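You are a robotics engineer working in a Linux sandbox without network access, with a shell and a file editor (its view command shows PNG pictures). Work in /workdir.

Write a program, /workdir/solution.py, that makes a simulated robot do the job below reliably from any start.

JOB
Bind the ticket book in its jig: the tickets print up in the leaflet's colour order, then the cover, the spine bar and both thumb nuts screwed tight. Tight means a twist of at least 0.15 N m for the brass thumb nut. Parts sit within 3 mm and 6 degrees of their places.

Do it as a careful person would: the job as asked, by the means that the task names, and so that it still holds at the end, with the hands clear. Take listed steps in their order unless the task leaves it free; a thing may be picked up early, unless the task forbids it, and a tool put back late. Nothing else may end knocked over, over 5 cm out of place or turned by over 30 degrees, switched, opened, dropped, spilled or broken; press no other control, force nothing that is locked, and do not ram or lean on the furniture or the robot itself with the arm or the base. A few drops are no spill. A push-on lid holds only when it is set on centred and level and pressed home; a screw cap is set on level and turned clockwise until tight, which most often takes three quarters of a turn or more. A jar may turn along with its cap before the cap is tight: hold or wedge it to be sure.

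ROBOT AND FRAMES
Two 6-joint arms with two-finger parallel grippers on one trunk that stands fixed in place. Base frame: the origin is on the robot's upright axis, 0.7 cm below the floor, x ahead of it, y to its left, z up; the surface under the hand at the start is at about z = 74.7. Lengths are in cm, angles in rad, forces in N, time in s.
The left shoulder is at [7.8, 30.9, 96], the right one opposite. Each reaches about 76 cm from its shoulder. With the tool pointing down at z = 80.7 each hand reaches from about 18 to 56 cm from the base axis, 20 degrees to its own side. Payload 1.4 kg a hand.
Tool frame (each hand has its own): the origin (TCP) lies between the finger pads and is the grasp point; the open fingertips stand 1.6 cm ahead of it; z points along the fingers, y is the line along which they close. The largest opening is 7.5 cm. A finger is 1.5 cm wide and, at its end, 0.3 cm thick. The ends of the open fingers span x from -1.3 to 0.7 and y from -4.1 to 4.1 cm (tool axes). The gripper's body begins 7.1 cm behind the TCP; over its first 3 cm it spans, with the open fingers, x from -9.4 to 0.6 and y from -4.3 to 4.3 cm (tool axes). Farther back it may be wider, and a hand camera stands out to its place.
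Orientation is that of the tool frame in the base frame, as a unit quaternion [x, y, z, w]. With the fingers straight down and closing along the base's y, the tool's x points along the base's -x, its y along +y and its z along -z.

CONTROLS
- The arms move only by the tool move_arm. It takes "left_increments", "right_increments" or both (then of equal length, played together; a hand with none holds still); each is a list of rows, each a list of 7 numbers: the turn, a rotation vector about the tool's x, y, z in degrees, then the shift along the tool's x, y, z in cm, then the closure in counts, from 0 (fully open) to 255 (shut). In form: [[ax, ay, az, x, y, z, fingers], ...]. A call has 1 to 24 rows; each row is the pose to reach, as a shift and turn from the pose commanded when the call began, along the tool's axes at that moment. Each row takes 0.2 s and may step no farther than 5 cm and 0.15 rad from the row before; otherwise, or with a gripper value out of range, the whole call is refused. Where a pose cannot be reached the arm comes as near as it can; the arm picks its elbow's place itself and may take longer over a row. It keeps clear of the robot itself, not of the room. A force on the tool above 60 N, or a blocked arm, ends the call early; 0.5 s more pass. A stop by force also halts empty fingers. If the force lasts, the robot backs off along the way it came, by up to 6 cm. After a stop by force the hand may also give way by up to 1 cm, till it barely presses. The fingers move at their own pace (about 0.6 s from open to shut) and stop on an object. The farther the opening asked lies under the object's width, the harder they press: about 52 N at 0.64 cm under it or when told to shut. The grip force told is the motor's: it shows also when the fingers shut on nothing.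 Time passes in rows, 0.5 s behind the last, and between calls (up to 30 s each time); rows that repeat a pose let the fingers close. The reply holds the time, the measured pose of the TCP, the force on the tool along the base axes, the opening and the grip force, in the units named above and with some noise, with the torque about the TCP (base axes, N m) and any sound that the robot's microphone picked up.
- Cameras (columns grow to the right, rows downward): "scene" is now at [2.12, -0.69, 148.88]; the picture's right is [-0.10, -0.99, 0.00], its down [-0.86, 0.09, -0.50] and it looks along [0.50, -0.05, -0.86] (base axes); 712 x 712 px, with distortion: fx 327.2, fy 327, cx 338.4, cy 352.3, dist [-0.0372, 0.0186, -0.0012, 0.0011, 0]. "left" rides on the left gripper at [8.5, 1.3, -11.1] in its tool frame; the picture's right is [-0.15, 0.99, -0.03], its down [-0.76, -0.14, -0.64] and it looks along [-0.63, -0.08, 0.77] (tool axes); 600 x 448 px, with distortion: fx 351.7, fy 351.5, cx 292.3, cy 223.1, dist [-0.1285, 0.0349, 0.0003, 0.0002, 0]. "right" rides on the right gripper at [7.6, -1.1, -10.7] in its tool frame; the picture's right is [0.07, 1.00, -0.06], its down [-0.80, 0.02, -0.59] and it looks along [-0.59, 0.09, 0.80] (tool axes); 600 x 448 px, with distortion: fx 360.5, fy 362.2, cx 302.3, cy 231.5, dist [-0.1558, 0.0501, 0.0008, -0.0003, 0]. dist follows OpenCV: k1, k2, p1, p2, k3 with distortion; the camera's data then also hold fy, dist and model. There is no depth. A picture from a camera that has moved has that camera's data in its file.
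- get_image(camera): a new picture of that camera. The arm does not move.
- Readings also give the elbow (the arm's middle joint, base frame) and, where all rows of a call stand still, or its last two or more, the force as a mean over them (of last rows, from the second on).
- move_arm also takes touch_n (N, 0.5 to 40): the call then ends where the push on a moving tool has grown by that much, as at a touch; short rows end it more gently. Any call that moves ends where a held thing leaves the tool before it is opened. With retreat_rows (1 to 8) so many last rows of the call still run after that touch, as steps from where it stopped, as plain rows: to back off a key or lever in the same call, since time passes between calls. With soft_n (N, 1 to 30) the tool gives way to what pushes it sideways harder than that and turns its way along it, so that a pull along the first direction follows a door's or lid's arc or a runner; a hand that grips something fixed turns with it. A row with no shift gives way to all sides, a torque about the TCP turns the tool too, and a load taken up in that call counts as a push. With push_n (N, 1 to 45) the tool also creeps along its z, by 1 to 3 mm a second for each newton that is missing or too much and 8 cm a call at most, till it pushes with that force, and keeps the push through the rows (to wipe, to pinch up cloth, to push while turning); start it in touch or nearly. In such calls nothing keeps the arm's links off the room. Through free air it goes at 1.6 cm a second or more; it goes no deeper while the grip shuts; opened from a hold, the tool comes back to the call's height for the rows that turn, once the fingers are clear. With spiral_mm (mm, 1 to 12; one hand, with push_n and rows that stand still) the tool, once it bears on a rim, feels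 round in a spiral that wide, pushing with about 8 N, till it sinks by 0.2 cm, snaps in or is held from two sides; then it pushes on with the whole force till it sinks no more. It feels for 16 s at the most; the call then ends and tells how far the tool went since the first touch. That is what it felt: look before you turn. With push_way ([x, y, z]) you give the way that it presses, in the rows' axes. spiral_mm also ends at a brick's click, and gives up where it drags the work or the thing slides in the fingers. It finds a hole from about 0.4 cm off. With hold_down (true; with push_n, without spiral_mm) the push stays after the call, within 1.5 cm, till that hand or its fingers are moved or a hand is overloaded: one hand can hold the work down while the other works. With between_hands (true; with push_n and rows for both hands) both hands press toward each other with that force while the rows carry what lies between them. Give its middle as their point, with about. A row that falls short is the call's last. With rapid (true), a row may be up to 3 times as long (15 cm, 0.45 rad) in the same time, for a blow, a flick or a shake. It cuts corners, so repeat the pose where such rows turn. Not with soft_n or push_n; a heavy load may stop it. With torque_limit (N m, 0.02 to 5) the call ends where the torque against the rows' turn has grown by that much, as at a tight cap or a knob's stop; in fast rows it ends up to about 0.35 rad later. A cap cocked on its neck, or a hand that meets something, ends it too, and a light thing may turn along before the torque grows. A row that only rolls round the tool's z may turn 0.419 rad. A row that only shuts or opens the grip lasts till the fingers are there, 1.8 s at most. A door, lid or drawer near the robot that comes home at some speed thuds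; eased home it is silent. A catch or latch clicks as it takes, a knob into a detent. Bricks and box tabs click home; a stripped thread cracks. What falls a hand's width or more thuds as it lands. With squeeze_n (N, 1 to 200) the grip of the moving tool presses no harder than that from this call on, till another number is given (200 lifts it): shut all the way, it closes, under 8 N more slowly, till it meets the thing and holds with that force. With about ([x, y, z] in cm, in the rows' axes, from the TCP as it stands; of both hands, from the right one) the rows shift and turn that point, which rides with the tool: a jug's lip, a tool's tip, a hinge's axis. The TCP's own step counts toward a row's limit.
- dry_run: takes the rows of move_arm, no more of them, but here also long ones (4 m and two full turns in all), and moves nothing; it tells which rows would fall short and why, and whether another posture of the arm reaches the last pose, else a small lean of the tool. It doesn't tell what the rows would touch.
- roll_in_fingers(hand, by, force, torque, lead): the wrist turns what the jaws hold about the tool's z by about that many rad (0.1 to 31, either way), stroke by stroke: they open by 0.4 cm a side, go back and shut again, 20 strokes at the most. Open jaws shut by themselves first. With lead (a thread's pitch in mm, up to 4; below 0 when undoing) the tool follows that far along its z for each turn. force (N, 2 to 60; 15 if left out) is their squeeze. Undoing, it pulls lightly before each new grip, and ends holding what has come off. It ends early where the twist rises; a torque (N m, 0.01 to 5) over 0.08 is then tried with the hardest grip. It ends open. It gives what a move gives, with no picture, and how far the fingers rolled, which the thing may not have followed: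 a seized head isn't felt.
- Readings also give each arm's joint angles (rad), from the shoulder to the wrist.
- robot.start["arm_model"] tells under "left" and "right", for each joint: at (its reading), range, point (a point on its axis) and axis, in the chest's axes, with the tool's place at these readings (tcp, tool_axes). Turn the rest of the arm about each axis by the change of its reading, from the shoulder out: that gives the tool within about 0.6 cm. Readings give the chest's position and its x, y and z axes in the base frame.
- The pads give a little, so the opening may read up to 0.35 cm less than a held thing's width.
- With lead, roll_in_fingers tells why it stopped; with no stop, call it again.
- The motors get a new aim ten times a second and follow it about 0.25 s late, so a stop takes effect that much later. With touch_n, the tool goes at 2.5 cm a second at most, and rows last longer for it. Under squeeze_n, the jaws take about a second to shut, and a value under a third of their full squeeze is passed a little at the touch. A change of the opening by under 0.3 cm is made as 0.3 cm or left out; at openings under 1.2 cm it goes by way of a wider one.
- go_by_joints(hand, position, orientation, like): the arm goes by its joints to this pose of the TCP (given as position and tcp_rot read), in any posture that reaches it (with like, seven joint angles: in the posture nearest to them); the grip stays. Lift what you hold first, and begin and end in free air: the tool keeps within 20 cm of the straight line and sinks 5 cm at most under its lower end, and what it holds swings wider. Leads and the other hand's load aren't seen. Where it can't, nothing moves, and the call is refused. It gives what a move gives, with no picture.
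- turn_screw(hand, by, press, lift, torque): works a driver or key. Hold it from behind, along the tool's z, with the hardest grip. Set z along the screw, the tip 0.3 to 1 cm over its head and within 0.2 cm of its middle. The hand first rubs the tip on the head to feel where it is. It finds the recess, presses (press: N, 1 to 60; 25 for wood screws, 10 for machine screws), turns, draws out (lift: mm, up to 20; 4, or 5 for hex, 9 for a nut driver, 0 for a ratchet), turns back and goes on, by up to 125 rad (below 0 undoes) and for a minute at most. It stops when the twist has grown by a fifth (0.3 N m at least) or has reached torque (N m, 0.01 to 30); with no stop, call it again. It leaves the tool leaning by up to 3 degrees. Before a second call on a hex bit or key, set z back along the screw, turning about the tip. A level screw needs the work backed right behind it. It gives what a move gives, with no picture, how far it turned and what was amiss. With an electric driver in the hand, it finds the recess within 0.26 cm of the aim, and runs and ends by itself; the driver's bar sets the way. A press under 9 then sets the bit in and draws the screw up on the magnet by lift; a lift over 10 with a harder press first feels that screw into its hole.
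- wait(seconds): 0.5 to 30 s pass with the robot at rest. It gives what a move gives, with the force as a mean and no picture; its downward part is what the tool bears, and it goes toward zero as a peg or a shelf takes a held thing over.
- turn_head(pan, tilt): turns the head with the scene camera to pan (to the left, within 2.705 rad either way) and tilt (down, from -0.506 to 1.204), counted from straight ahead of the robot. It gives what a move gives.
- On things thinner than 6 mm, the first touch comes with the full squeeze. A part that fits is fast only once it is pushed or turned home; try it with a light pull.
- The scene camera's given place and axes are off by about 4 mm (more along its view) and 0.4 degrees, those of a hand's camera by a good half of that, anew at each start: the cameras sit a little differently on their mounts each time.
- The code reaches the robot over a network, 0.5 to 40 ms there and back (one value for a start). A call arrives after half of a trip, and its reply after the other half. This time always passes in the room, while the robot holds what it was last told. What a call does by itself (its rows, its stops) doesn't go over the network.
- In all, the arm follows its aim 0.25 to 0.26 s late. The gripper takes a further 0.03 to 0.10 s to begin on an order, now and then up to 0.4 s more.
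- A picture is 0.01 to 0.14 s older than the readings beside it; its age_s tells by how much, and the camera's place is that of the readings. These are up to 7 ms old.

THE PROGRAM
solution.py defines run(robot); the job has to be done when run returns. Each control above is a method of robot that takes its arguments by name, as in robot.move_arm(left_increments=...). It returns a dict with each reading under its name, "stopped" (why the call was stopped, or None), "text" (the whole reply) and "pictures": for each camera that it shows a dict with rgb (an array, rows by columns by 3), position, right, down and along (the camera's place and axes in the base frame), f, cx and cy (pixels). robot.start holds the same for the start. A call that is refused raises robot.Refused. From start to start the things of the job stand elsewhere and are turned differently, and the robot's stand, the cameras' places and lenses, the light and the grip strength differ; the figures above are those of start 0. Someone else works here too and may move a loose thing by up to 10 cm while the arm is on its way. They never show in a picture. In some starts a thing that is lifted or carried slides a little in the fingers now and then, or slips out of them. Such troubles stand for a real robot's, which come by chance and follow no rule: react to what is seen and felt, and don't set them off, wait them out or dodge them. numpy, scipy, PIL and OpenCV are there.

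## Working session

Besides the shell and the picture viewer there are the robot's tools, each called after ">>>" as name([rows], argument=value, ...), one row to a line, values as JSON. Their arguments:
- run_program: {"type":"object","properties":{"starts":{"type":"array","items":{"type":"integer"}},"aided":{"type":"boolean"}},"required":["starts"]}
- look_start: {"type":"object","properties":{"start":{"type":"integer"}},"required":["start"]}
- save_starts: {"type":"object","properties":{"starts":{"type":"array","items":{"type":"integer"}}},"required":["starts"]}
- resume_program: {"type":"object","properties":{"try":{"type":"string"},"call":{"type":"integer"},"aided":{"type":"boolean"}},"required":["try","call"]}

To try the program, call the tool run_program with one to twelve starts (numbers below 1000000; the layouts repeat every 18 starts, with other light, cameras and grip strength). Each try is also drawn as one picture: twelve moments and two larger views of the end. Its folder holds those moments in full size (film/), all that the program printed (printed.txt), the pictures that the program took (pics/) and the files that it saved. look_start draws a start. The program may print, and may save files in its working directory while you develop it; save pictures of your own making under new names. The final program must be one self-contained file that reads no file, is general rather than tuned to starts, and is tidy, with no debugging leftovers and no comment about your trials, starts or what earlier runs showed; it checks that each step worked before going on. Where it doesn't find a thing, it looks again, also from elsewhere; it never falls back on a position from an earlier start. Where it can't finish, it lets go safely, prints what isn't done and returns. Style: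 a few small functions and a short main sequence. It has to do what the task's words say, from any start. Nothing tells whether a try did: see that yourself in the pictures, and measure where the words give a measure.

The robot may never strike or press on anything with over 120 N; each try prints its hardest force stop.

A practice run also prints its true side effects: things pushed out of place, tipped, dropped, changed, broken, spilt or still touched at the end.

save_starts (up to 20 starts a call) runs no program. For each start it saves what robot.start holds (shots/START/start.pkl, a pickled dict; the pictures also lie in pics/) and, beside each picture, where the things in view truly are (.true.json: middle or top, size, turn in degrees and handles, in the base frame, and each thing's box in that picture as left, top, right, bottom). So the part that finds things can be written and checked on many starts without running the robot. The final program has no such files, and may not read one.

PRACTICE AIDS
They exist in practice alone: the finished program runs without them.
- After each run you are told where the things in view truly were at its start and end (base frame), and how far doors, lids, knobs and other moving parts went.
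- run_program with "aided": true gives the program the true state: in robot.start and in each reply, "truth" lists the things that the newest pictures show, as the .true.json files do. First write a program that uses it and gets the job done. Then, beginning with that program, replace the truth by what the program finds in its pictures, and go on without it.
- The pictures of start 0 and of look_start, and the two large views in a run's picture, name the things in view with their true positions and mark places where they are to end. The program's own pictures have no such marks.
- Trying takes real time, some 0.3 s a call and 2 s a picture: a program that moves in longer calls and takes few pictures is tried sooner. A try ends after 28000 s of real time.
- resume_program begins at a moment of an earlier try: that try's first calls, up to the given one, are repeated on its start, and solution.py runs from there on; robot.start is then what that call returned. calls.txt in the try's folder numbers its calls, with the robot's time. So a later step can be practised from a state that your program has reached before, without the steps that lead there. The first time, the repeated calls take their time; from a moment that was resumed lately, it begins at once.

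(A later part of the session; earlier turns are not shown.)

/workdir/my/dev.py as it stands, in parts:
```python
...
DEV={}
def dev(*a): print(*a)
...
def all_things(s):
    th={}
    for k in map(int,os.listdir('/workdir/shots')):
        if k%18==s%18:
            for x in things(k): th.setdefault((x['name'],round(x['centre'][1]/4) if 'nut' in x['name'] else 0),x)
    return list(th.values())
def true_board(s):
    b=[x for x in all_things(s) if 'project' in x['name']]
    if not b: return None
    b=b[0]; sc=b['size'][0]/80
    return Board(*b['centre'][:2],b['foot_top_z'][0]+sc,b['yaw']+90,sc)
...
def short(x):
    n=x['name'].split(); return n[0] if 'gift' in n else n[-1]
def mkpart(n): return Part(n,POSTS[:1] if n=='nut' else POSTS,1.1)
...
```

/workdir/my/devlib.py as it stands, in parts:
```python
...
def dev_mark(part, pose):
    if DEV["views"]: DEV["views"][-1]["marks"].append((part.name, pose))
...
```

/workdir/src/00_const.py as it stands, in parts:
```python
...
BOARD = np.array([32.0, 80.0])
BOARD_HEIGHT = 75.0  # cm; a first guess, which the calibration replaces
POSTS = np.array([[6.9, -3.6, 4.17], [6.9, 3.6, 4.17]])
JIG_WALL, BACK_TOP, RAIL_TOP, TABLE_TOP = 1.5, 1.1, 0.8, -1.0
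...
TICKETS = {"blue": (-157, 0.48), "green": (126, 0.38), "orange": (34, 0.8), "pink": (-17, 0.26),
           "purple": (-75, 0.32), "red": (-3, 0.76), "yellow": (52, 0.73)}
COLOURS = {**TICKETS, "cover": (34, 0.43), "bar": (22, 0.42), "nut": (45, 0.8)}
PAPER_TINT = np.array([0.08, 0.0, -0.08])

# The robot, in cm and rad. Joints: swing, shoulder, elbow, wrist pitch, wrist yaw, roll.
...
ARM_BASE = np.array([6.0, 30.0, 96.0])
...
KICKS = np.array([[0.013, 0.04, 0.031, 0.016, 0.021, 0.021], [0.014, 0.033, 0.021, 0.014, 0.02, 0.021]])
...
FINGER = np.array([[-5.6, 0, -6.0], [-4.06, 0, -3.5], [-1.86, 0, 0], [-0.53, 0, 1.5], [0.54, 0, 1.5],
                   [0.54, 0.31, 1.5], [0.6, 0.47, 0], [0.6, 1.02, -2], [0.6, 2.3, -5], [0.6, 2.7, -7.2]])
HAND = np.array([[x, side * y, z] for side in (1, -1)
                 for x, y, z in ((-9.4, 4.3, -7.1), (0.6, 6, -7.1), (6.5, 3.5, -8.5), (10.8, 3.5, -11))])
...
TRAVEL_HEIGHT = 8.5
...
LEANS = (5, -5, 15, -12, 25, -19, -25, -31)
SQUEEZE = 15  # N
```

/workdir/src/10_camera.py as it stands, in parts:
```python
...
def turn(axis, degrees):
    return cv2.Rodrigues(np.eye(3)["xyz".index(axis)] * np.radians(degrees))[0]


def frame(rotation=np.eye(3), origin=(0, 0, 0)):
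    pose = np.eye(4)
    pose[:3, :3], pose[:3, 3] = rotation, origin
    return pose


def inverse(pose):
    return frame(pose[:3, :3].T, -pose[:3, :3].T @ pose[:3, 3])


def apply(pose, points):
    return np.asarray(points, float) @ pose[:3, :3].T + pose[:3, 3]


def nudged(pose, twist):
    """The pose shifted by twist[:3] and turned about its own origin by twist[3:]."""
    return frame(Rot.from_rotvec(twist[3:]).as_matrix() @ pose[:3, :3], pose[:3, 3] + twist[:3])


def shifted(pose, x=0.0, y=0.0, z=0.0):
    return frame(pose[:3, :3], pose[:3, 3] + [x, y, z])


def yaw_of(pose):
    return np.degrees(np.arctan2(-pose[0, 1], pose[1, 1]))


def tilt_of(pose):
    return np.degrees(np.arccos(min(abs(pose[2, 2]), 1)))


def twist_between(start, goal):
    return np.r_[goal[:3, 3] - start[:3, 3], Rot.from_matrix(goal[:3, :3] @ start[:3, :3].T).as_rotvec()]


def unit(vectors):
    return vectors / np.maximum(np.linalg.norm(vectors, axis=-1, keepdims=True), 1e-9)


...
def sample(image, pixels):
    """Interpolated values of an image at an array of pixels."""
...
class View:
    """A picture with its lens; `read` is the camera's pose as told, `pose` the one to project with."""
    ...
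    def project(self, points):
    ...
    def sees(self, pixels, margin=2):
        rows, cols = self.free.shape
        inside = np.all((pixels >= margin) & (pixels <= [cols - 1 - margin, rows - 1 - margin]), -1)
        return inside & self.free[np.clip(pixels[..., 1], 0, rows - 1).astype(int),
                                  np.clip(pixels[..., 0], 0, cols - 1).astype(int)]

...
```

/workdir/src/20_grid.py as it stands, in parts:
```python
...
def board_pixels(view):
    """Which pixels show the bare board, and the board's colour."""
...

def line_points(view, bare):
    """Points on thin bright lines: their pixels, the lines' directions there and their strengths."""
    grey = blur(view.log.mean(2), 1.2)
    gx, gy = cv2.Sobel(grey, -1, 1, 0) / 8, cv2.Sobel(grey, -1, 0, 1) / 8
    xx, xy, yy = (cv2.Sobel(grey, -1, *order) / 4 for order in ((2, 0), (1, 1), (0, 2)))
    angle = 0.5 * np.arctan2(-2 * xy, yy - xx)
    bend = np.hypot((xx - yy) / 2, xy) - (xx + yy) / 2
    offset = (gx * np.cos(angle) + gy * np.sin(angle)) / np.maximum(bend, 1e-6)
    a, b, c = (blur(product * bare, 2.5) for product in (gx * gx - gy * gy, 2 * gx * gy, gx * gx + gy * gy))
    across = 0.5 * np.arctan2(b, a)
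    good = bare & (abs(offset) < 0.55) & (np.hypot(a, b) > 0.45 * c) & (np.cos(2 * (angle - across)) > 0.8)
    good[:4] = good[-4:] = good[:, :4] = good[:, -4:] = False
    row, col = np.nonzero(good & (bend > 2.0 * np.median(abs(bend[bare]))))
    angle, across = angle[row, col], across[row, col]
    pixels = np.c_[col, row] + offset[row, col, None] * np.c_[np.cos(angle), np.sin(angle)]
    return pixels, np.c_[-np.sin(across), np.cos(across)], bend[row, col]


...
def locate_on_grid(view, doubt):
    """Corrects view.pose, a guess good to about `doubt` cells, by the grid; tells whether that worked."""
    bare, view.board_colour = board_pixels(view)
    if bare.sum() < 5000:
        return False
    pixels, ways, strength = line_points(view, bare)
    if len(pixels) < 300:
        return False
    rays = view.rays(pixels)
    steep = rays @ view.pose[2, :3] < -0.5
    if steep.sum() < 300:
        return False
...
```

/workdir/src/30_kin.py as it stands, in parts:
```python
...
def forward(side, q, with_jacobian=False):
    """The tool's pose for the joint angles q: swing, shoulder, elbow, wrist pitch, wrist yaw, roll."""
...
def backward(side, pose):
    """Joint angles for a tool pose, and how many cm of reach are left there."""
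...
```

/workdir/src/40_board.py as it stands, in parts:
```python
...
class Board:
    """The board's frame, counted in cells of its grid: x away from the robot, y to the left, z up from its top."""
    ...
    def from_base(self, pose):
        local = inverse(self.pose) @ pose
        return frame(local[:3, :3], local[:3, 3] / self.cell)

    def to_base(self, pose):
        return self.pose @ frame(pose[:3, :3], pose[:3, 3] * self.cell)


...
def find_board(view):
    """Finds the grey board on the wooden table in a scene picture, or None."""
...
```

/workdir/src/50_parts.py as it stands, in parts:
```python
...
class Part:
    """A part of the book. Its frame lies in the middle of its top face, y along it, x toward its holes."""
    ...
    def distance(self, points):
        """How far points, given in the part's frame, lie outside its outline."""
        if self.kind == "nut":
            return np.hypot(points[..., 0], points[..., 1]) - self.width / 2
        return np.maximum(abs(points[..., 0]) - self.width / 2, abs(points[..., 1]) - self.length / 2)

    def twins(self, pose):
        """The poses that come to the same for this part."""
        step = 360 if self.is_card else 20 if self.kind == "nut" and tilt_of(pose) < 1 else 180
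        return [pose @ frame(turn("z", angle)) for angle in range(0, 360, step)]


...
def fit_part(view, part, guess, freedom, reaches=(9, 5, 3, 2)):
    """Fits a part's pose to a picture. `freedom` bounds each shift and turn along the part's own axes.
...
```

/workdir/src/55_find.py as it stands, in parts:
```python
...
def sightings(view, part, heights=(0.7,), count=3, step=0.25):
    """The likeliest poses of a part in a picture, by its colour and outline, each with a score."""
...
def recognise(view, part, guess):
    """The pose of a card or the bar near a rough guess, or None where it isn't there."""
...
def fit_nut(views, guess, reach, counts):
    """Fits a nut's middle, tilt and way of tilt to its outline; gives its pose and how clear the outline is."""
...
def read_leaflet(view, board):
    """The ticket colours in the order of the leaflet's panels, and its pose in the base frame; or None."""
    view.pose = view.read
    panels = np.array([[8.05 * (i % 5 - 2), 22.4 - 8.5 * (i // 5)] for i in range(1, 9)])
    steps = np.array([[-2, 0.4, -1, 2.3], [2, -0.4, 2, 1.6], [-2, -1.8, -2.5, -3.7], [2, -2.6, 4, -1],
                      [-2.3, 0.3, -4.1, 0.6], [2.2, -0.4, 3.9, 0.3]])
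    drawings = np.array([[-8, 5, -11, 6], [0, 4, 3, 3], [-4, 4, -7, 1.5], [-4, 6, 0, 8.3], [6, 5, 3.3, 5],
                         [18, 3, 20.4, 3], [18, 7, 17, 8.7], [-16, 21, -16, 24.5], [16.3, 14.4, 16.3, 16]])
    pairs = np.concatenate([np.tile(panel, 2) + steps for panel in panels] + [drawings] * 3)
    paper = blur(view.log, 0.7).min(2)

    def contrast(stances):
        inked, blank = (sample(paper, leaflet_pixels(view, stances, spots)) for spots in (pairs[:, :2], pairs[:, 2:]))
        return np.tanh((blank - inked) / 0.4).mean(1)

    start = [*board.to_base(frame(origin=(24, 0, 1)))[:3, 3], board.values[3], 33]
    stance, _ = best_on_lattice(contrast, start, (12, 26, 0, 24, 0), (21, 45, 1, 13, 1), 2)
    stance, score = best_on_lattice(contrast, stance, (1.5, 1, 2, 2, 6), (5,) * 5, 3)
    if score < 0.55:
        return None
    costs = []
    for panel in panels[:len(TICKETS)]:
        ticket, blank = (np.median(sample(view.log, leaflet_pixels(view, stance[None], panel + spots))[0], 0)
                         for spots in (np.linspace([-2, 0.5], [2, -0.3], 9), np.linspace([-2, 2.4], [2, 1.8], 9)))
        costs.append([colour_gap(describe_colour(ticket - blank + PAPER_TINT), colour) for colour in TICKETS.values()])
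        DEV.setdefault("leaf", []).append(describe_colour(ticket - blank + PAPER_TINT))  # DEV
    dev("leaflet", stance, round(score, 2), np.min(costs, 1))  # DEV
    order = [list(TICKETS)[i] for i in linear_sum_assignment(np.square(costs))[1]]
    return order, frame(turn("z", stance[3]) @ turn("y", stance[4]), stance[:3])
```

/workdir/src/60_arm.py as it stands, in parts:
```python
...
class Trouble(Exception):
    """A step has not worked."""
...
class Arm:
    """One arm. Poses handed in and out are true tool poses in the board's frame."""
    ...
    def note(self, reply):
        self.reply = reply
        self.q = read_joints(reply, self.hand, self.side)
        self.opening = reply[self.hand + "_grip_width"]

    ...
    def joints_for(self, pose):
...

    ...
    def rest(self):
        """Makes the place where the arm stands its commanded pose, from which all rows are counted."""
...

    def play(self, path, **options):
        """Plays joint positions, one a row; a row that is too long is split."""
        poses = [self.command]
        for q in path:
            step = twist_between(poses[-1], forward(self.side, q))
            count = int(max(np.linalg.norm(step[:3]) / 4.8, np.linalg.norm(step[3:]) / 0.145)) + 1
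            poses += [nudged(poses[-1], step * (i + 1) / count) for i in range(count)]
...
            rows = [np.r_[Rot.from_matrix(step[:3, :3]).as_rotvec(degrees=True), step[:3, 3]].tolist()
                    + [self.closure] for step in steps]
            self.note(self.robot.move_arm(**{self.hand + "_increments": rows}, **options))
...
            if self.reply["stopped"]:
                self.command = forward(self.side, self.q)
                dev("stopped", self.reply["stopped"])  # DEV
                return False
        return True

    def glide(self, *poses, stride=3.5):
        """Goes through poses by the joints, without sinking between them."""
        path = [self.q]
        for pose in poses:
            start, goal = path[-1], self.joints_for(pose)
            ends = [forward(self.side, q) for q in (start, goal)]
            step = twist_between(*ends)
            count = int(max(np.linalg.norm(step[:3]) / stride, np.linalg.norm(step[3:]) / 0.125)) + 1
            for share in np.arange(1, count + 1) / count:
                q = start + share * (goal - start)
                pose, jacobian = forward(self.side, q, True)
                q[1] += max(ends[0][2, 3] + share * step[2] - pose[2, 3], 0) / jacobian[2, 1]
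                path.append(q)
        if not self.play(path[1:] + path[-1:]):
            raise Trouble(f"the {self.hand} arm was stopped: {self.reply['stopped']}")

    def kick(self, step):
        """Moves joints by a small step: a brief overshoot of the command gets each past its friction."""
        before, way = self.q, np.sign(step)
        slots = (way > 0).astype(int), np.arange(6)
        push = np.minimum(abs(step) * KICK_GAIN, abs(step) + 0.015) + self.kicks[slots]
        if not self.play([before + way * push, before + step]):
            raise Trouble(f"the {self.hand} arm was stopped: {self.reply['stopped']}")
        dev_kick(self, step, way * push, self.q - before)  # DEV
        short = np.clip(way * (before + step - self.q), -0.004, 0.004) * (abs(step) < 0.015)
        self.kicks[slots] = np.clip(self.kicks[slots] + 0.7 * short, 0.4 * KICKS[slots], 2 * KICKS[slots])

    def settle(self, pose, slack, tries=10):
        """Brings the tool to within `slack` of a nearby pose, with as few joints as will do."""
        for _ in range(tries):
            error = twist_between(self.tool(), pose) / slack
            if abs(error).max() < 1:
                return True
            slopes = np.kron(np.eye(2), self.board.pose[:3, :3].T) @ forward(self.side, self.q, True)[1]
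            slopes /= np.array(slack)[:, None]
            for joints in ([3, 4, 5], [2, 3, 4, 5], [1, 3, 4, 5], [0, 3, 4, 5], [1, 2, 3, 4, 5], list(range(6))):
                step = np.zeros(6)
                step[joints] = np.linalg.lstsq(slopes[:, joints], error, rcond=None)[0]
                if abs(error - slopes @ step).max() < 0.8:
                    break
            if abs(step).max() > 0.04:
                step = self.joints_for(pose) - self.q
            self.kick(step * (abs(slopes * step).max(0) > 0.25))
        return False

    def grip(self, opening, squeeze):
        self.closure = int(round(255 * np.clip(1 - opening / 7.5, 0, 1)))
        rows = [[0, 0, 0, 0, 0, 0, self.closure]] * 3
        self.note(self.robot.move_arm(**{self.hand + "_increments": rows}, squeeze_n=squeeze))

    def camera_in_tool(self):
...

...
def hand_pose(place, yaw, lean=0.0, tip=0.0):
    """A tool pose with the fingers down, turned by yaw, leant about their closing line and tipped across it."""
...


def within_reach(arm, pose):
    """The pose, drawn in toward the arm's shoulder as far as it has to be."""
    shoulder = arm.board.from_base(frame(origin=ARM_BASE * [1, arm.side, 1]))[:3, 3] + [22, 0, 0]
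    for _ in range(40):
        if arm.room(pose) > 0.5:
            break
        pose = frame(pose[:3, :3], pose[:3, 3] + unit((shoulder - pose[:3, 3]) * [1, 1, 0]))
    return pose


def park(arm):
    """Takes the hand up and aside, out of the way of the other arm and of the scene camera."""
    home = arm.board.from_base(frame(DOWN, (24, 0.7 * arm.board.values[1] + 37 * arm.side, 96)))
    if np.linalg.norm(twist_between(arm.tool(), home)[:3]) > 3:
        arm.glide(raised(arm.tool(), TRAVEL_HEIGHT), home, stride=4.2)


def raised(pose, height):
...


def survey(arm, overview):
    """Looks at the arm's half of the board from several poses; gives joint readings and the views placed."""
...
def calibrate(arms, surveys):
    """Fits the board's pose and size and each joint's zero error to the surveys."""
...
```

```bash
cd /workdir; python3 - <<'E'
p='src/55_find.py'; s=open(p).read()
s=s.replace(" + PAPER_TINT","")
s=s.replace('''    if score < 0.55:
        return None
''','')
s=s.replace('''    order = [list(TICKETS)[i] for i in linear_sum_assignment(np.square(costs))[1]]
    return order, frame(''','''    panel, ticket = linear_sum_assignment(np.square(costs))
    if score < 0.7 or np.array(costs)[panel, ticket].max() > 2:
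        return None
    return [list(TICKETS)[i] for i in ticket], frame(''')
open(p,'w').write(s)
p='src/00_const.py'; s=open(p).read()
s=s.replace("PAPER_TINT = np.array([0.08, 0.0, -0.08])\n",""); open(p,'w').write(s)

p='src/60_arm.py'; s=open(p).read()
a=s.index("    def play(self"); b=s.index("    def kick(self")
s=s[:a]+'''    def play(self, path, **options):
        """Plays joint positions, one a row; a row that is too long is split. Tells whether it got through."""
        poses = [self.command]
        for q in path:
            step = twist_between(poses[-1], forward(self.side, q))
            count = int(max(np.linalg.norm(step[:3]) / 4.8, np.linalg.norm(step[3:]) / 0.148)) + 1
            poses += [nudged(poses[-1], step * (i + 1) / count) for i in range(count)]
        for first in range(1, len(poses), 24):
            steps = [inverse(self.command) @ pose for pose in poses[first:first + 24]]
            rows = [np.r_[Rot.from_matrix(step[:3, :3]).as_rotvec(degrees=True), step[:3, 3]].tolist()
                    + [self.closure] for step in steps]
            reply = self.robot.move_arm(**{self.hand + "_increments": rows}, **options)
            self.note(reply)
            self.command = poses[first:first + 24][-1]
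            if reply["stopped"]:
                dev("stopped", reply["stopped"])  # DEV
                self.rest()
                if not options:
                    raise Trouble(reply["stopped"])
                return False
        return True

    def glide(self, *poses, stride=3.8):
        """Goes through poses by the joints, so that neither the hand nor what it holds sinks between them."""
        path = [self.q]
        for pose in poses:
            start, goal = path[-1], self.joints_for(pose)
            ends = [forward(self.side, q) for q in (start, goal)]
            step = twist_between(*ends)
            count = int(max(np.linalg.norm(step[:3]) / stride, np.linalg.norm(step[3:]) / 0.13)) + 1
            for share in np.arange(1, count + 1) / count:
                q = start + share * (goal - start)
                pose, jacobian = forward(self.side, q, True)
                dip = 6 * min(np.linalg.norm(pose[2, :3] - end[2, :3]) for end in ends)
                q[1] += max(ends[0][2, 3] + share * step[2] + dip - pose[2, 3], 0) / jacobian[2, 1]
                path.append(q)
        self.play(path[1:] + path[-1:])
        if abs(path[-1] - self.q).max() > 0.06:
            dev("  resync", (path[-1] - self.q) * 1000)  # DEV
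            self.rest()

    def travel(self, pose):
        """Goes up, across and down to a pose."""
        start, end = (within_reach(self, raised(p, TRAVEL_HEIGHT)) for p in (self.tool(), pose))
        self.glide(start, end, pose)

    def slopes(self, point=(0, 0, 0)):
        """How a point that is given in the tool's frame shifts and turns with each joint."""
        slopes = np.kron(np.eye(2), self.board.pose[:3, :3].T) @ forward(self.side, self.q, True)[1]
        slopes[:3] = slopes[:3] / self.board.cell + np.cross(slopes[3:].T, self.tool()[:3, :3] @ point).T
        return slopes

'''+s[b:]
s=s.replace('''        if not self.play([before + way * push, before + step]):
            raise Trouble(f"the {self.hand} arm was stopped: {self.reply['stopped']}")
''','''        self.play([before + way * push, before + step])
''')
s=s.replace('''    def kick(self, step):''','''    def kick(self, step, free=True):''')
s=s.replace('''        short = np.clip(way * (before + step - self.q), -0.004, 0.004) * (abs(step) < 0.015)
        self.kicks[slots] = np.clip(self.kicks[slots] + 0.7 * short, 0.4 * KICKS[slots], 2 * KICKS[slots])''',
'''        short = np.clip(way * (before + step - self.q), -0.005, 0.005) * free / (1 + abs(step) / 0.01)
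        self.kicks[slots] = np.clip(self.kicks[slots] + short, 0.4 * KICKS[slots], 2.2 * KICKS[slots])''')
s=s.replace('''    def settle(self, pose, slack, tries=10):''','''    def settle(self, pose, slack, tries=8, free=True):''')
s=s.replace('''            slopes = np.kron(np.eye(2), self.board.pose[:3, :3].T) @ forward(self.side, self.q, True)[1]
            slopes /= np.array(slack)[:, None]
''','''            slopes = self.slopes() / slack[:, None]
''')
s=s.replace('''            self.kick(step * (abs(slopes * step).max(0) > 0.25))
        return False''','''            self.kick(step * (abs(slopes * step).max(0) > 0.25), free)
        return np.all(abs(twist_between(self.tool(), pose)) < slack)''')
s=s.replace("def grip(self, opening, squeeze):","def grip(self, opening, squeeze=SQUEEZE):")
s=s.replace('''    for _ in range(40):
        if arm.room(pose) > 0.5:
            break
        pose = frame(pose[:3, :3], pose[:3, 3] + unit((shoulder - pose[:3, 3]) * [1, 1, 0]))
    return pose''','''    way = unit((shoulder - pose[:3, 3])[:2])
    nearer = (shifted(pose, *(way * step)) for step in np.arange(0, 30, 0.4))
    return next((p for p in nearer if backward(arm.side, arm.board.to_base(p))[1] > 0.5), pose)''')
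s=s.replace("[:3, 3] + [22, 0, 0]","[:3, 3]")
s=s.replace("arm.glide(raised(arm.tool(), TRAVEL_HEIGHT), home, stride=4.2)","arm.travel(home)")
open(p,'w').write(s)
E
cat > src/70_bench.py <<'E'


# ---------------------------------------------------------------- the workplace

class Bench:
    """The robot at its work: both arms, the board, the leaflet and the latest overview."""

    def __init__(self, robot):
        self.robot, self.overview, self.order, self.leaflet = robot, None, None, None
        self.board = find_board(View(robot.start["pictures"]["scene"])) or Board(45, 0, BOARD_HEIGHT, 0, 1)
        self.arms = [Arm(robot, hand, self.board) for hand in ("left", "right")]

    def take(self, arm):
        """Parks every arm but this one."""
        for other in self.arms:
            if other is not arm:
                park(other)

    def look(self):
        """A picture of the whole board, with the hands out of the way."""
        self.take(None)
        self.overview = View(self.robot.get_image(camera="scene")["pictures"]["scene"])
        return self.place_overview()

    def place_overview(self):
        self.overview.pose = self.board.from_base(self.overview.read)
        self.overview.bare, self.overview.board_colour = board_pixels(self.overview)
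        return self.overview

    def get_ready(self):
        """Finds the board, reads the leaflet and calibrates the arms."""
        for head in (None, (0, 0.9), (0.3, 0.75), (-0.3, 0.75)):
            if head:
                self.robot.turn_head(pan=head[0], tilt=head[1])
            board = find_board(self.look())
            leaflet = board and read_leaflet(self.overview, board)
            if leaflet:
                break
        else:
            raise Trouble("the board and its leaflet can't be made out")
        self.board, (self.order, self.leaflet) = board, leaflet
        for arm in self.arms:
            arm.board = board
        calibrate(self.arms, [survey(arm, self.place_overview()) for arm in self.arms])

    def strain(self, arm, pose):
        """A cost of a tool pose: 0 where it is easy, infinite where it is out of reach or the hand would touch."""
        points = apply(pose, HAND / arm.board.cell)
        over_jig = np.all(abs(points[:, :2] - POSTS.mean(0)[:2]) < [6, 9], axis=1)
        in_base = apply(arm.board.pose, points * arm.board.cell)
        gaps = np.r_[points[:, 2] - np.where(over_jig, POSTS[0, 2] + 1, JIG_WALL + 0.5),
                     in_base[:, 0] - np.where(in_base[:, 2] > 88, 12, 16),
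                     -apply(inverse(self.leaflet), in_base)[:, 0] - 1.5]
        room = min(arm.room(pose), gaps.min())
        return np.inf if room < 0.05 else 3 * max(1 - room, 0) ** 2


def bearing(arm, place):
    """The yaw at which the hand's camera faces away from the arm's shoulder."""
    way = place - arm.board.from_base(frame(origin=ARM_BASE * [1, arm.side, 1]))[:3, 3]
    return np.degrees(np.arctan2(way[1], way[0]))


def scout(bench, place, aside=0.0, distance=21.0):
    """A hand camera's view of a place, from as nearly above as the nearer arm can get."""
    arm = bench.arms[int(bench.board.to_base(frame(origin=place))[1, 3] < 0)]
    camera = arm.camera_in_tool()
    aim = frame(origin=-apply(camera, distance * unit(np.array([0, -0.2, 1]))))
    poses = [raised(hand_pose(place, bearing(arm, place), lean, aside) @ aim, TRAVEL_HEIGHT)
             for lean in (22, 30, 10, 0, -10, -20)]
    pose = next((p for p in poses if bench.strain(arm, p) < 1), poses[-1])
    bench.take(arm)
    arm.grip(7.5)
    arm.travel(within_reach(arm, pose))
    return arm.look()


def laid_flat(part, pose):
    """A pose that is nearly level made quite level, and set down on what is right under it."""
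    if tilt_of(pose) > 4:
        return pose
    levels = np.array([TABLE_TOP, 0] + [RAIL_TOP] * part.is_card) + part.thick
    nearest = levels[abs(levels - pose[2, 3]).argmin()]
    height = nearest if abs(nearest - pose[2, 3]) < (0.12 if part.is_card else 0.4) else pose[2, 3]
    return frame(turn("z", yaw_of(pose)), [*pose[:2, 3], height])


def measure(view, part, guess):
    """The pose of a part that should be lying near a guess, or None."""
    if part.kind == "nut":
        pose, score = fit_nut([view], guess, (1.2, 1.2, 0, 0, 0), (13, 13, 1, 1, 1))
        dev("  nut measured", pose[:3, 3], round(score, 2))  # DEV
        return pose if score > 0.4 else None
    pose = recognise(view, part, guess)
    dev("  measured", part.name, view.fits[0], dev_pose(view.fits[1]), pose is not None or getattr(view, "colours", 0))  # DEV
    if pose is not None and tilt_of(pose) < 4:
        pose, _ = fit_part(view, part, laid_flat(part, pose), [1, 1, 1e-5, 1e-6, 1e-6, 0.2], (6, 3, 2))
    dev_mark(part, view.fits[1] if pose is None else pose)  # DEV
    return pose


def measure_nut(bench, view, guess):
    """A nut's pose from two views, which also tell its height and whether it lies flat; or None."""
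    views = [view, scout(bench, guess[:3, 3], aside=28, distance=19)]
    guess = shifted(guess, z=0.3)
    flat, flat_score = fit_nut(views, guess, (1.2, 1.2, 2, 0, 0), (13, 13, 13, 1, 1))
    free, free_score = fit_nut(views, flat @ frame(turn("x", 45), [0, -0.35, -0.15]), (0.3, 0.3, 0.6, 45, 165),
                               (3, 3, 3, 7, 12))
    dev("  nut flat", flat[:3, 3], round(flat_score, 2), "free", dev_pose(free), round(free_score, 2))  # DEV
    if max(flat_score, free_score) < 0.45:
        return None
    return laid_flat(Part("nut", POSTS[:1], 0), flat) if flat_score > free_score - 0.06 else free


def find(bench, part):
    """Looks for a part where it last was, where the overview suggests it, and then all over the board."""
    def places():
        if part.pose is not None:
            yield part.pose[:3, 3]
        for _, pose in sightings(bench.look(), part):
            yield pose[:3, 3]
        for y, x in product((0, 17, 34, -17, -34), (-12, 0, 13)):
            yield np.array([x, y, 0.0])

    for place in places():
        view = scout(bench, place)
        for score, guess in sightings(view, part, (0.7,) if part.kind == "nut" else (0.7, part.level + 0.8), 2):
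            dev("  sighted", part.name, round(score, 2), dev_pose(guess))  # DEV
            if score < 0.3:
                break
            if np.linalg.norm(guess[:2, 3] - place[:2]) > 5:
                view, place = scout(bench, guess[:3, 3]), guess[:3, 3]
            part.pose = measure_nut(bench, view, guess) if part.kind == "nut" else measure(view, part, guess)
            if part.pose is not None:
                return view
    raise Trouble(f"the {part.name} is nowhere to be seen")
E
cat > src/80_plan.py <<'E'


# ---------------------------------------------------------------- choosing a hand and a grasp

Grasp = namedtuple("Grasp", "arm way lean shift")
Move = namedtuple("Move", "cost grasp start goal final")


def floor_under(points):
    return np.where(np.all(abs(points[..., :2]) < BOARD / 2 + 0.3, axis=-1), 0.0, TABLE_TOP)


def grasp_pose(part, pose, grasp):
    """The tool pose that takes a part across its width, with the fingertips as low as is good for it."""
    centre = apply(pose, [0, grasp.shift, -part.thick / 2])
    across = np.degrees(np.arctan2(pose[1, 0], pose[0, 0]))
    depth = part.thick / 2 - 0.22
    if part.is_card:
        edges = apply(pose, [[side * part.width / 2, grasp.shift, 0] for side in (1, -1)])
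        depth = centre[2] - max(edges[:, 2].min() - (0.22 if in_jig(centre) else 0.7), floor_under(edges).max() + 0.12)
    tool = hand_pose((0, 0, 0), across + grasp.way, grasp.lean)
    tips = apply(tool, FINGER[3:5] / grasp.arm.board.cell)
    pad = apply(tool, [-0.012 * max(grasp.lean, 0) - 0.1, 0, FINGER[3, 2] / grasp.arm.board.cell - 0.7 * depth])
    return shifted(tool, *(centre - [pad[0], pad[1], depth + tips[:, 2].min()]))


def in_jig(place):
    return abs(place[0] - 5) < 4 and abs(place[1]) < 7


def clutter(view, points):
    """The share of the points that don't show bare board behind them."""
    pixels = view.project(points)
    return np.mean(np.where(view.sees(pixels), 1 - sample(view.bare, pixels), 0.3))


def take_cost(bench, part, pose, grasp, view=None):
    """The cost of taking a part with a grasp, and which of its twin poses that is for."""
    options = []
    for twin in part.twins(pose):
        tool = grasp_pose(part, twin, grasp)
        cost = bench.strain(grasp.arm, tool) + 0.1 * abs(backward(grasp.arm.side, grasp.arm.board.to_base(tool))[0][5])
        if view is not None and cost < np.inf:
            beside = [[side * (part.width / 2 + gap), grasp.shift + y, 0]
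                      for side in (1, -1) for gap in (0.6, 1.0, 1.4) for y in (-1, -0.5, 0, 0.5, 1)]
            cost += 6 * clutter(view, apply(twin, beside))
        options.append((cost, twin))
    return min(options, key=lambda option: option[0])


def turning_range(bench, nut, grasp):
    """The yaws of a nut on its post, from the least to the most, over which a grasp can turn it."""
    pose = shifted(nut.home, z=0.5)
    middle = bearing(grasp.arm, pose[:3, 3]) - grasp.way
    ends = []
    for side in (-1, 1):
        yaws = (middle + side * angle for angle in range(0, 116, 4))
        hard = (yaw for yaw in yaws if bench.strain(grasp.arm, grasp_pose(nut, pose @ frame(turn("z", yaw)), grasp)) > 0.1)
        ends.append(next(hard, middle + side * 116) - side * 6)
    return ends


def finish(bench, part, grasp):
    """The cost of bringing a part onto the posts with a grasp, and the part's pose as it meets them.

    Where the arm is too short for a level part, the part goes on with its near edge hanging a little."""
    cost = ((grasp.lean - 5) / 22) ** 2 + abs(grasp.shift) / 2.5
    tips = part.posts.mean(0)
    if part.kind == "nut":
        low, high = turning_range(bench, part, grasp)
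        goal = frame(turn("z", min(high - 15, (low + high) / 2 + 30)), tips + [0, 0, part.thick])
        return cost + (100 / (high - low) if high - low > 50 else np.inf), goal
    options = []
    for hang in (0, 2, 4, 6, 8, 10, 13):
        pose = frame(turn("y", -hang), tips) @ frame(origin=[-part.holes[0, 0], 0, part.thick])
        for level, twin in zip(part.twins(frame(origin=(0, 20, 1))), part.twins(pose)):
            tool = shifted(twin, z=0.6) @ inverse(level) @ grasp_pose(part, level, grasp)
            options.append((cost + (hang / 3) ** 1.5 + bench.strain(grasp.arm, tool), twin))
    return min(options, key=lambda option: option[0])


def stopovers(bench, part):
    """Poses in which a part can be laid down to be gripped anew, each with a cost."""
    options = []
    if part.is_card and abs(part.pose[2, 3] - RAIL_TOP - part.thick) < 0.01:
        options += [(2 + abs(yaw) / 30, frame(turn("z", half + yaw), part.pose[:3, 3]))
                    for half in (0, 180) for yaw in range(-24, 25, 8)]
    xs, ys = (np.linspace(-1, 1, count) * (size / 2 + 1.3) for count, size in ((7, part.width), (13, part.length)))
    footprint = np.array([[x, y, 0.3] for x in xs for y in ys])
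    spots = []
    for x, y, yaw in product(range(-13, -1, 2), range(-12, 13, 3), (0,) if part.kind == "nut" else range(0, 180, 30)):
        pose = frame(turn("z", yaw), (x, y, part.thick))
        points = apply(pose, footprint)
        others = points[part.distance(apply(inverse(part.pose), points)) > 1] if part.pose[2, 3] < 0.9 else points
        spots.append((4 + 60 * clutter(bench.overview, others) + np.hypot(x + 6, y) / 15, pose))
    for cost, pose in sorted(spots, key=lambda spot: spot[0])[:12 if part.kind == "nut" else 40]:
        options += [(cost, pose @ frame(turn("z", half))) for half in ((0, 180) if part.is_card else (0,))]
    return sorted(options, key=lambda option: option[0])


def plan(bench, part, view):
    """The best next move for a part: onto the posts, or else to a stopover from which it can get there."""
    ways, shifts = ((90,), (0,)) if part.kind == "nut" else ((90, -90)[:1 + part.is_card], (0, 1.6, -1.6))
    grasps = [Grasp(*choice) for choice in product(bench.arms, ways, LEANS, shifts)]
    takes = {grasp: take_cost(bench, part, part.pose, grasp, view) for grasp in grasps}
    finishes = {grasp: finish(bench, part, grasp) for grasp in grasps}
    crooked = np.inf if tilt_of(part.pose) > 4 or in_jig(part.pose[:3, 3]) else 0
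    best = min((Move(takes[g][0] + finishes[g][0] + crooked, g, takes[g][1], finishes[g][1], True) for g in grasps),
               key=lambda move: move.cost)
    first, second = ([g for g in grasps if costs[g][0] < np.inf] for costs in (takes, finishes))
    least = min(cost for cost, _ in takes.values()) + min(cost for cost, _ in finishes.values())
    for cost, pose in stopovers(bench, part):
        if cost + least >= best.cost:
            break
        cost += min(take_cost(bench, part, pose, g)[0] + finishes[g][0] for g in second)
        for grasp in first:
            total = cost + takes[grasp][0] + ((grasp.lean - 5) / 35) ** 2 + abs(grasp.shift) / 4
            if total < best.cost:
                give, goal = take_cost(bench, part, pose, grasp)
                best = min(best, Move(total + give, grasp, takes[grasp][1], goal, False), key=lambda move: move.cost)
    if best.cost == np.inf:
        raise Trouble(f"no hand can bring the {part.name} to the posts")
    dev("plan", part.name, round(best.cost, 1), best.grasp.arm.hand, best.grasp[1:], "from", dev_pose(best.start), "to", dev_pose(best.goal), best.final)  # DEV
    return best
E
python3 - <<'E'
p='/workdir/src/20_grid.py'; s=open(p).read()
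s=s.replace('''    bare, view.board_colour = board_pixels(view)
    if bare.sum() < 5000:''','''    view.bare, view.board_colour = board_pixels(view)
    if view.bare.sum() < 5000:''').replace("line_points(view, bare)\n    if","line_points(view, view.bare)\n    if")
open(p,'w').write(s)
p='/workdir/src/60_arm.py'; s=open(p).read()
s=s.replace('''        self.closure = int(round(255 * np.clip(1 - opening / 7.5, 0, 1)))
''','''        if opening and abs(opening - self.opening) < 0.1:
            return
        self.closure = int(round(255 * np.clip(1 - opening / 7.5, 0, 1)))
''')
open(p,'w').write(s)
E
cat >> my/devlib.py <<'E'
def dev_pose(p): return f"({p[0,3]:.2f} {p[1,3]:.2f} {p[2,3]:.2f} yaw {yaw_of(p):.1f} tilt {tilt_of(p):.1f})"
E
tail -1 my/devlib.py >> my/dev.py
cd my; cat > t20.py <<'E'
from dev import *
import dev as D
D.dev=lambda *a: None
for s in map(int,sys.argv[1:]):
    class R: start=start(s)
    b=Bench(R); b.overview=View(R.start['pictures']['scene']); T=true_board(s) or b.board; b.board=T; b.place_overview()
    b.leaflet=T.to_base(frame(turn('y',33),(20,0,1)))
    for a in b.arms: a.board=T
    out=[]; t=time.time()
    for x in all_things(s):
        n=short(x)
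        if n not in COLOURS: continue
        p=mkpart(n); p.home[2,3]=4.55; P=T.from_base(frame(turn('z',x['yaw']+90),x['centre'])); P[2,3]=p.thick+.8*p.is_card; p.pose=P; line=n[:3]+':'
        for i in range(3):
            try: m=plan(b,p,None)
            except Trouble: line+='FAIL'; break
            g=m.grasp; line+=f'{g.arm.hand[0]}{g.lean}'+(f's' if g.shift else '')
            if m.final: line+=f'h{tilt_of(m.goal):.0f}' if tilt_of(m.goal)>.5 else ''; break
            line+='>rail>' if m.goal[2,3]>.9 and p.is_card else f'>({m.goal[0,3]:.0f},{m.goal[1,3]:.0f})>'; p.pose=m.goal
        out.append(line)
    print(s,' '.join(out),f'{time.time()-t:.0f}s')
E
python3 t20.py $(seq 0 17)
```

```text
0 red:r5 ora:l-12h2 yel:l-12h2 gre:r5 blu:l-12h2 pur:r-5 pin:r5 cov:r5 bar:r5 nut:r5 nut:r5 2s
1 red:r5 ora:r5 yel:l-5 gre:r5 blu:l-5 pur:l5>rail>l-5 pin:l-5 cov:r5 bar:r5 nut:l-19 nut:r5 2s
2 red:r-25h2 ora:l-12 yel:l5 gre:r-25h2 blu:r-25h2 pur:l5 pin:l5 cov:l5 bar:r-31 nut:l-19 nut:r-25 2s
3 red:r-12>(-7,0)>l25h2 ora:r-31>(-7,0)>l25sh2 yel:r-12>(-7,0)>l25h2 gre:FAIL blu:FAIL pur:l15sh4 pin:l25h2 cov:l-31h6 bar:l25sh6 nut:FAIL nut:FAIL 3s
4 red:l5>(-7,0)>r5 ora:l-31 yel:l5>(-7,0)>r5 gre:r5 blu:r-5 pur:r5 pin:r5 cov:r5 bar:r15 nut:r-5 nut:r-5 3s
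5 red:l-19 ora:l-19 yel:r5 gre:r-19 blu:r5 pur:r5s pin:r5 cov:r5 bar:r5 nut:l-31 nut:r5 2s
6 red:l15 ora:l15 yel:r25s gre:r25s blu:l15 pur:r25s pin:l15 cov:r-31sh2 bar:r25sh2 nut:r-31 nut:r-31 2s
7 red:l-5 ora:r-12>(-7,0)>l5 yel:l5 gre:r15>(-7,3)>l5 blu:r-12>(-7,0)>l5 pur:l5 pin:l5 cov:l5 bar:FAIL nut:l-12 nut:l-25 3s
8 red:l-12 ora:l-12 yel:l-12 gre:r-12 blu:r-12 pur:l-5h2 pin:r-12 cov:r-12 bar:r15 nut:r-25 nut:r-12 2s
9 red:r-5 ora:l5>rail>l-5 yel:r-5 gre:l25s blu:l-5 pur:r-5 pin:r-5 cov:l5>rail>l-5 bar:r-12 nut:r-5 nut:r-5 2s
10 red:l5 ora:l5 yel:l5 gre:r-12>rail>l5 blu:r-31 pur:r-31 pin:l5 cov:l5 bar:l5 nut:l5 nut:l5 2s
11 red:r5 ora:r5 yel:r5 gre:l-12>(-7,3)>r5 blu:l5>rail>r5 pur:FAIL pin:r-12h2 cov:FAIL bar:r5 nut:r-19 nut:FAIL 2s
12 red:l-19s ora:l5 yel:l5 gre:l5 blu:r-31 pur:l5 pin:l5 cov:r-5>rail>l5 bar:l5 nut:l-5 nut:l-5 2s
13 red:l15 ora:r-5 yel:r-5 gre:r-5 blu:l15s pur:l-12>rail>l15s pin:r-5 cov:l15s bar:FAIL nut:r-5 nut:r-5 2s
14 red:r-5>rail>l15 ora:l-5 yel:r-25h2 gre:l5 blu:l5 pur:r-25h2 pin:l5 cov:l5 bar:FAIL nut:l-5 nut:l-5 2s
15 red:l5 ora:r-25 yel:l5 gre:r-19h4 blu:l5 pur:l5 pin:r-25 cov:l-12 bar:r-25s nut:l-19 2s
16 red:r5 ora:r-5 yel:r5 gre:l-31h2 blu:l-31h2 pur:l5>rail>l-31h2 pin:r5 cov:r5 bar:r5 nut:r-5 nut:r-31 2s
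17 red:l-5 ora:r-25h2 yel:l5 gre:r-5>(-7,0)>l5 blu:l5 pur:r-25h2 pin:l5 cov:l5 bar:l5 nut:l-12 nut:l-25 2s
```

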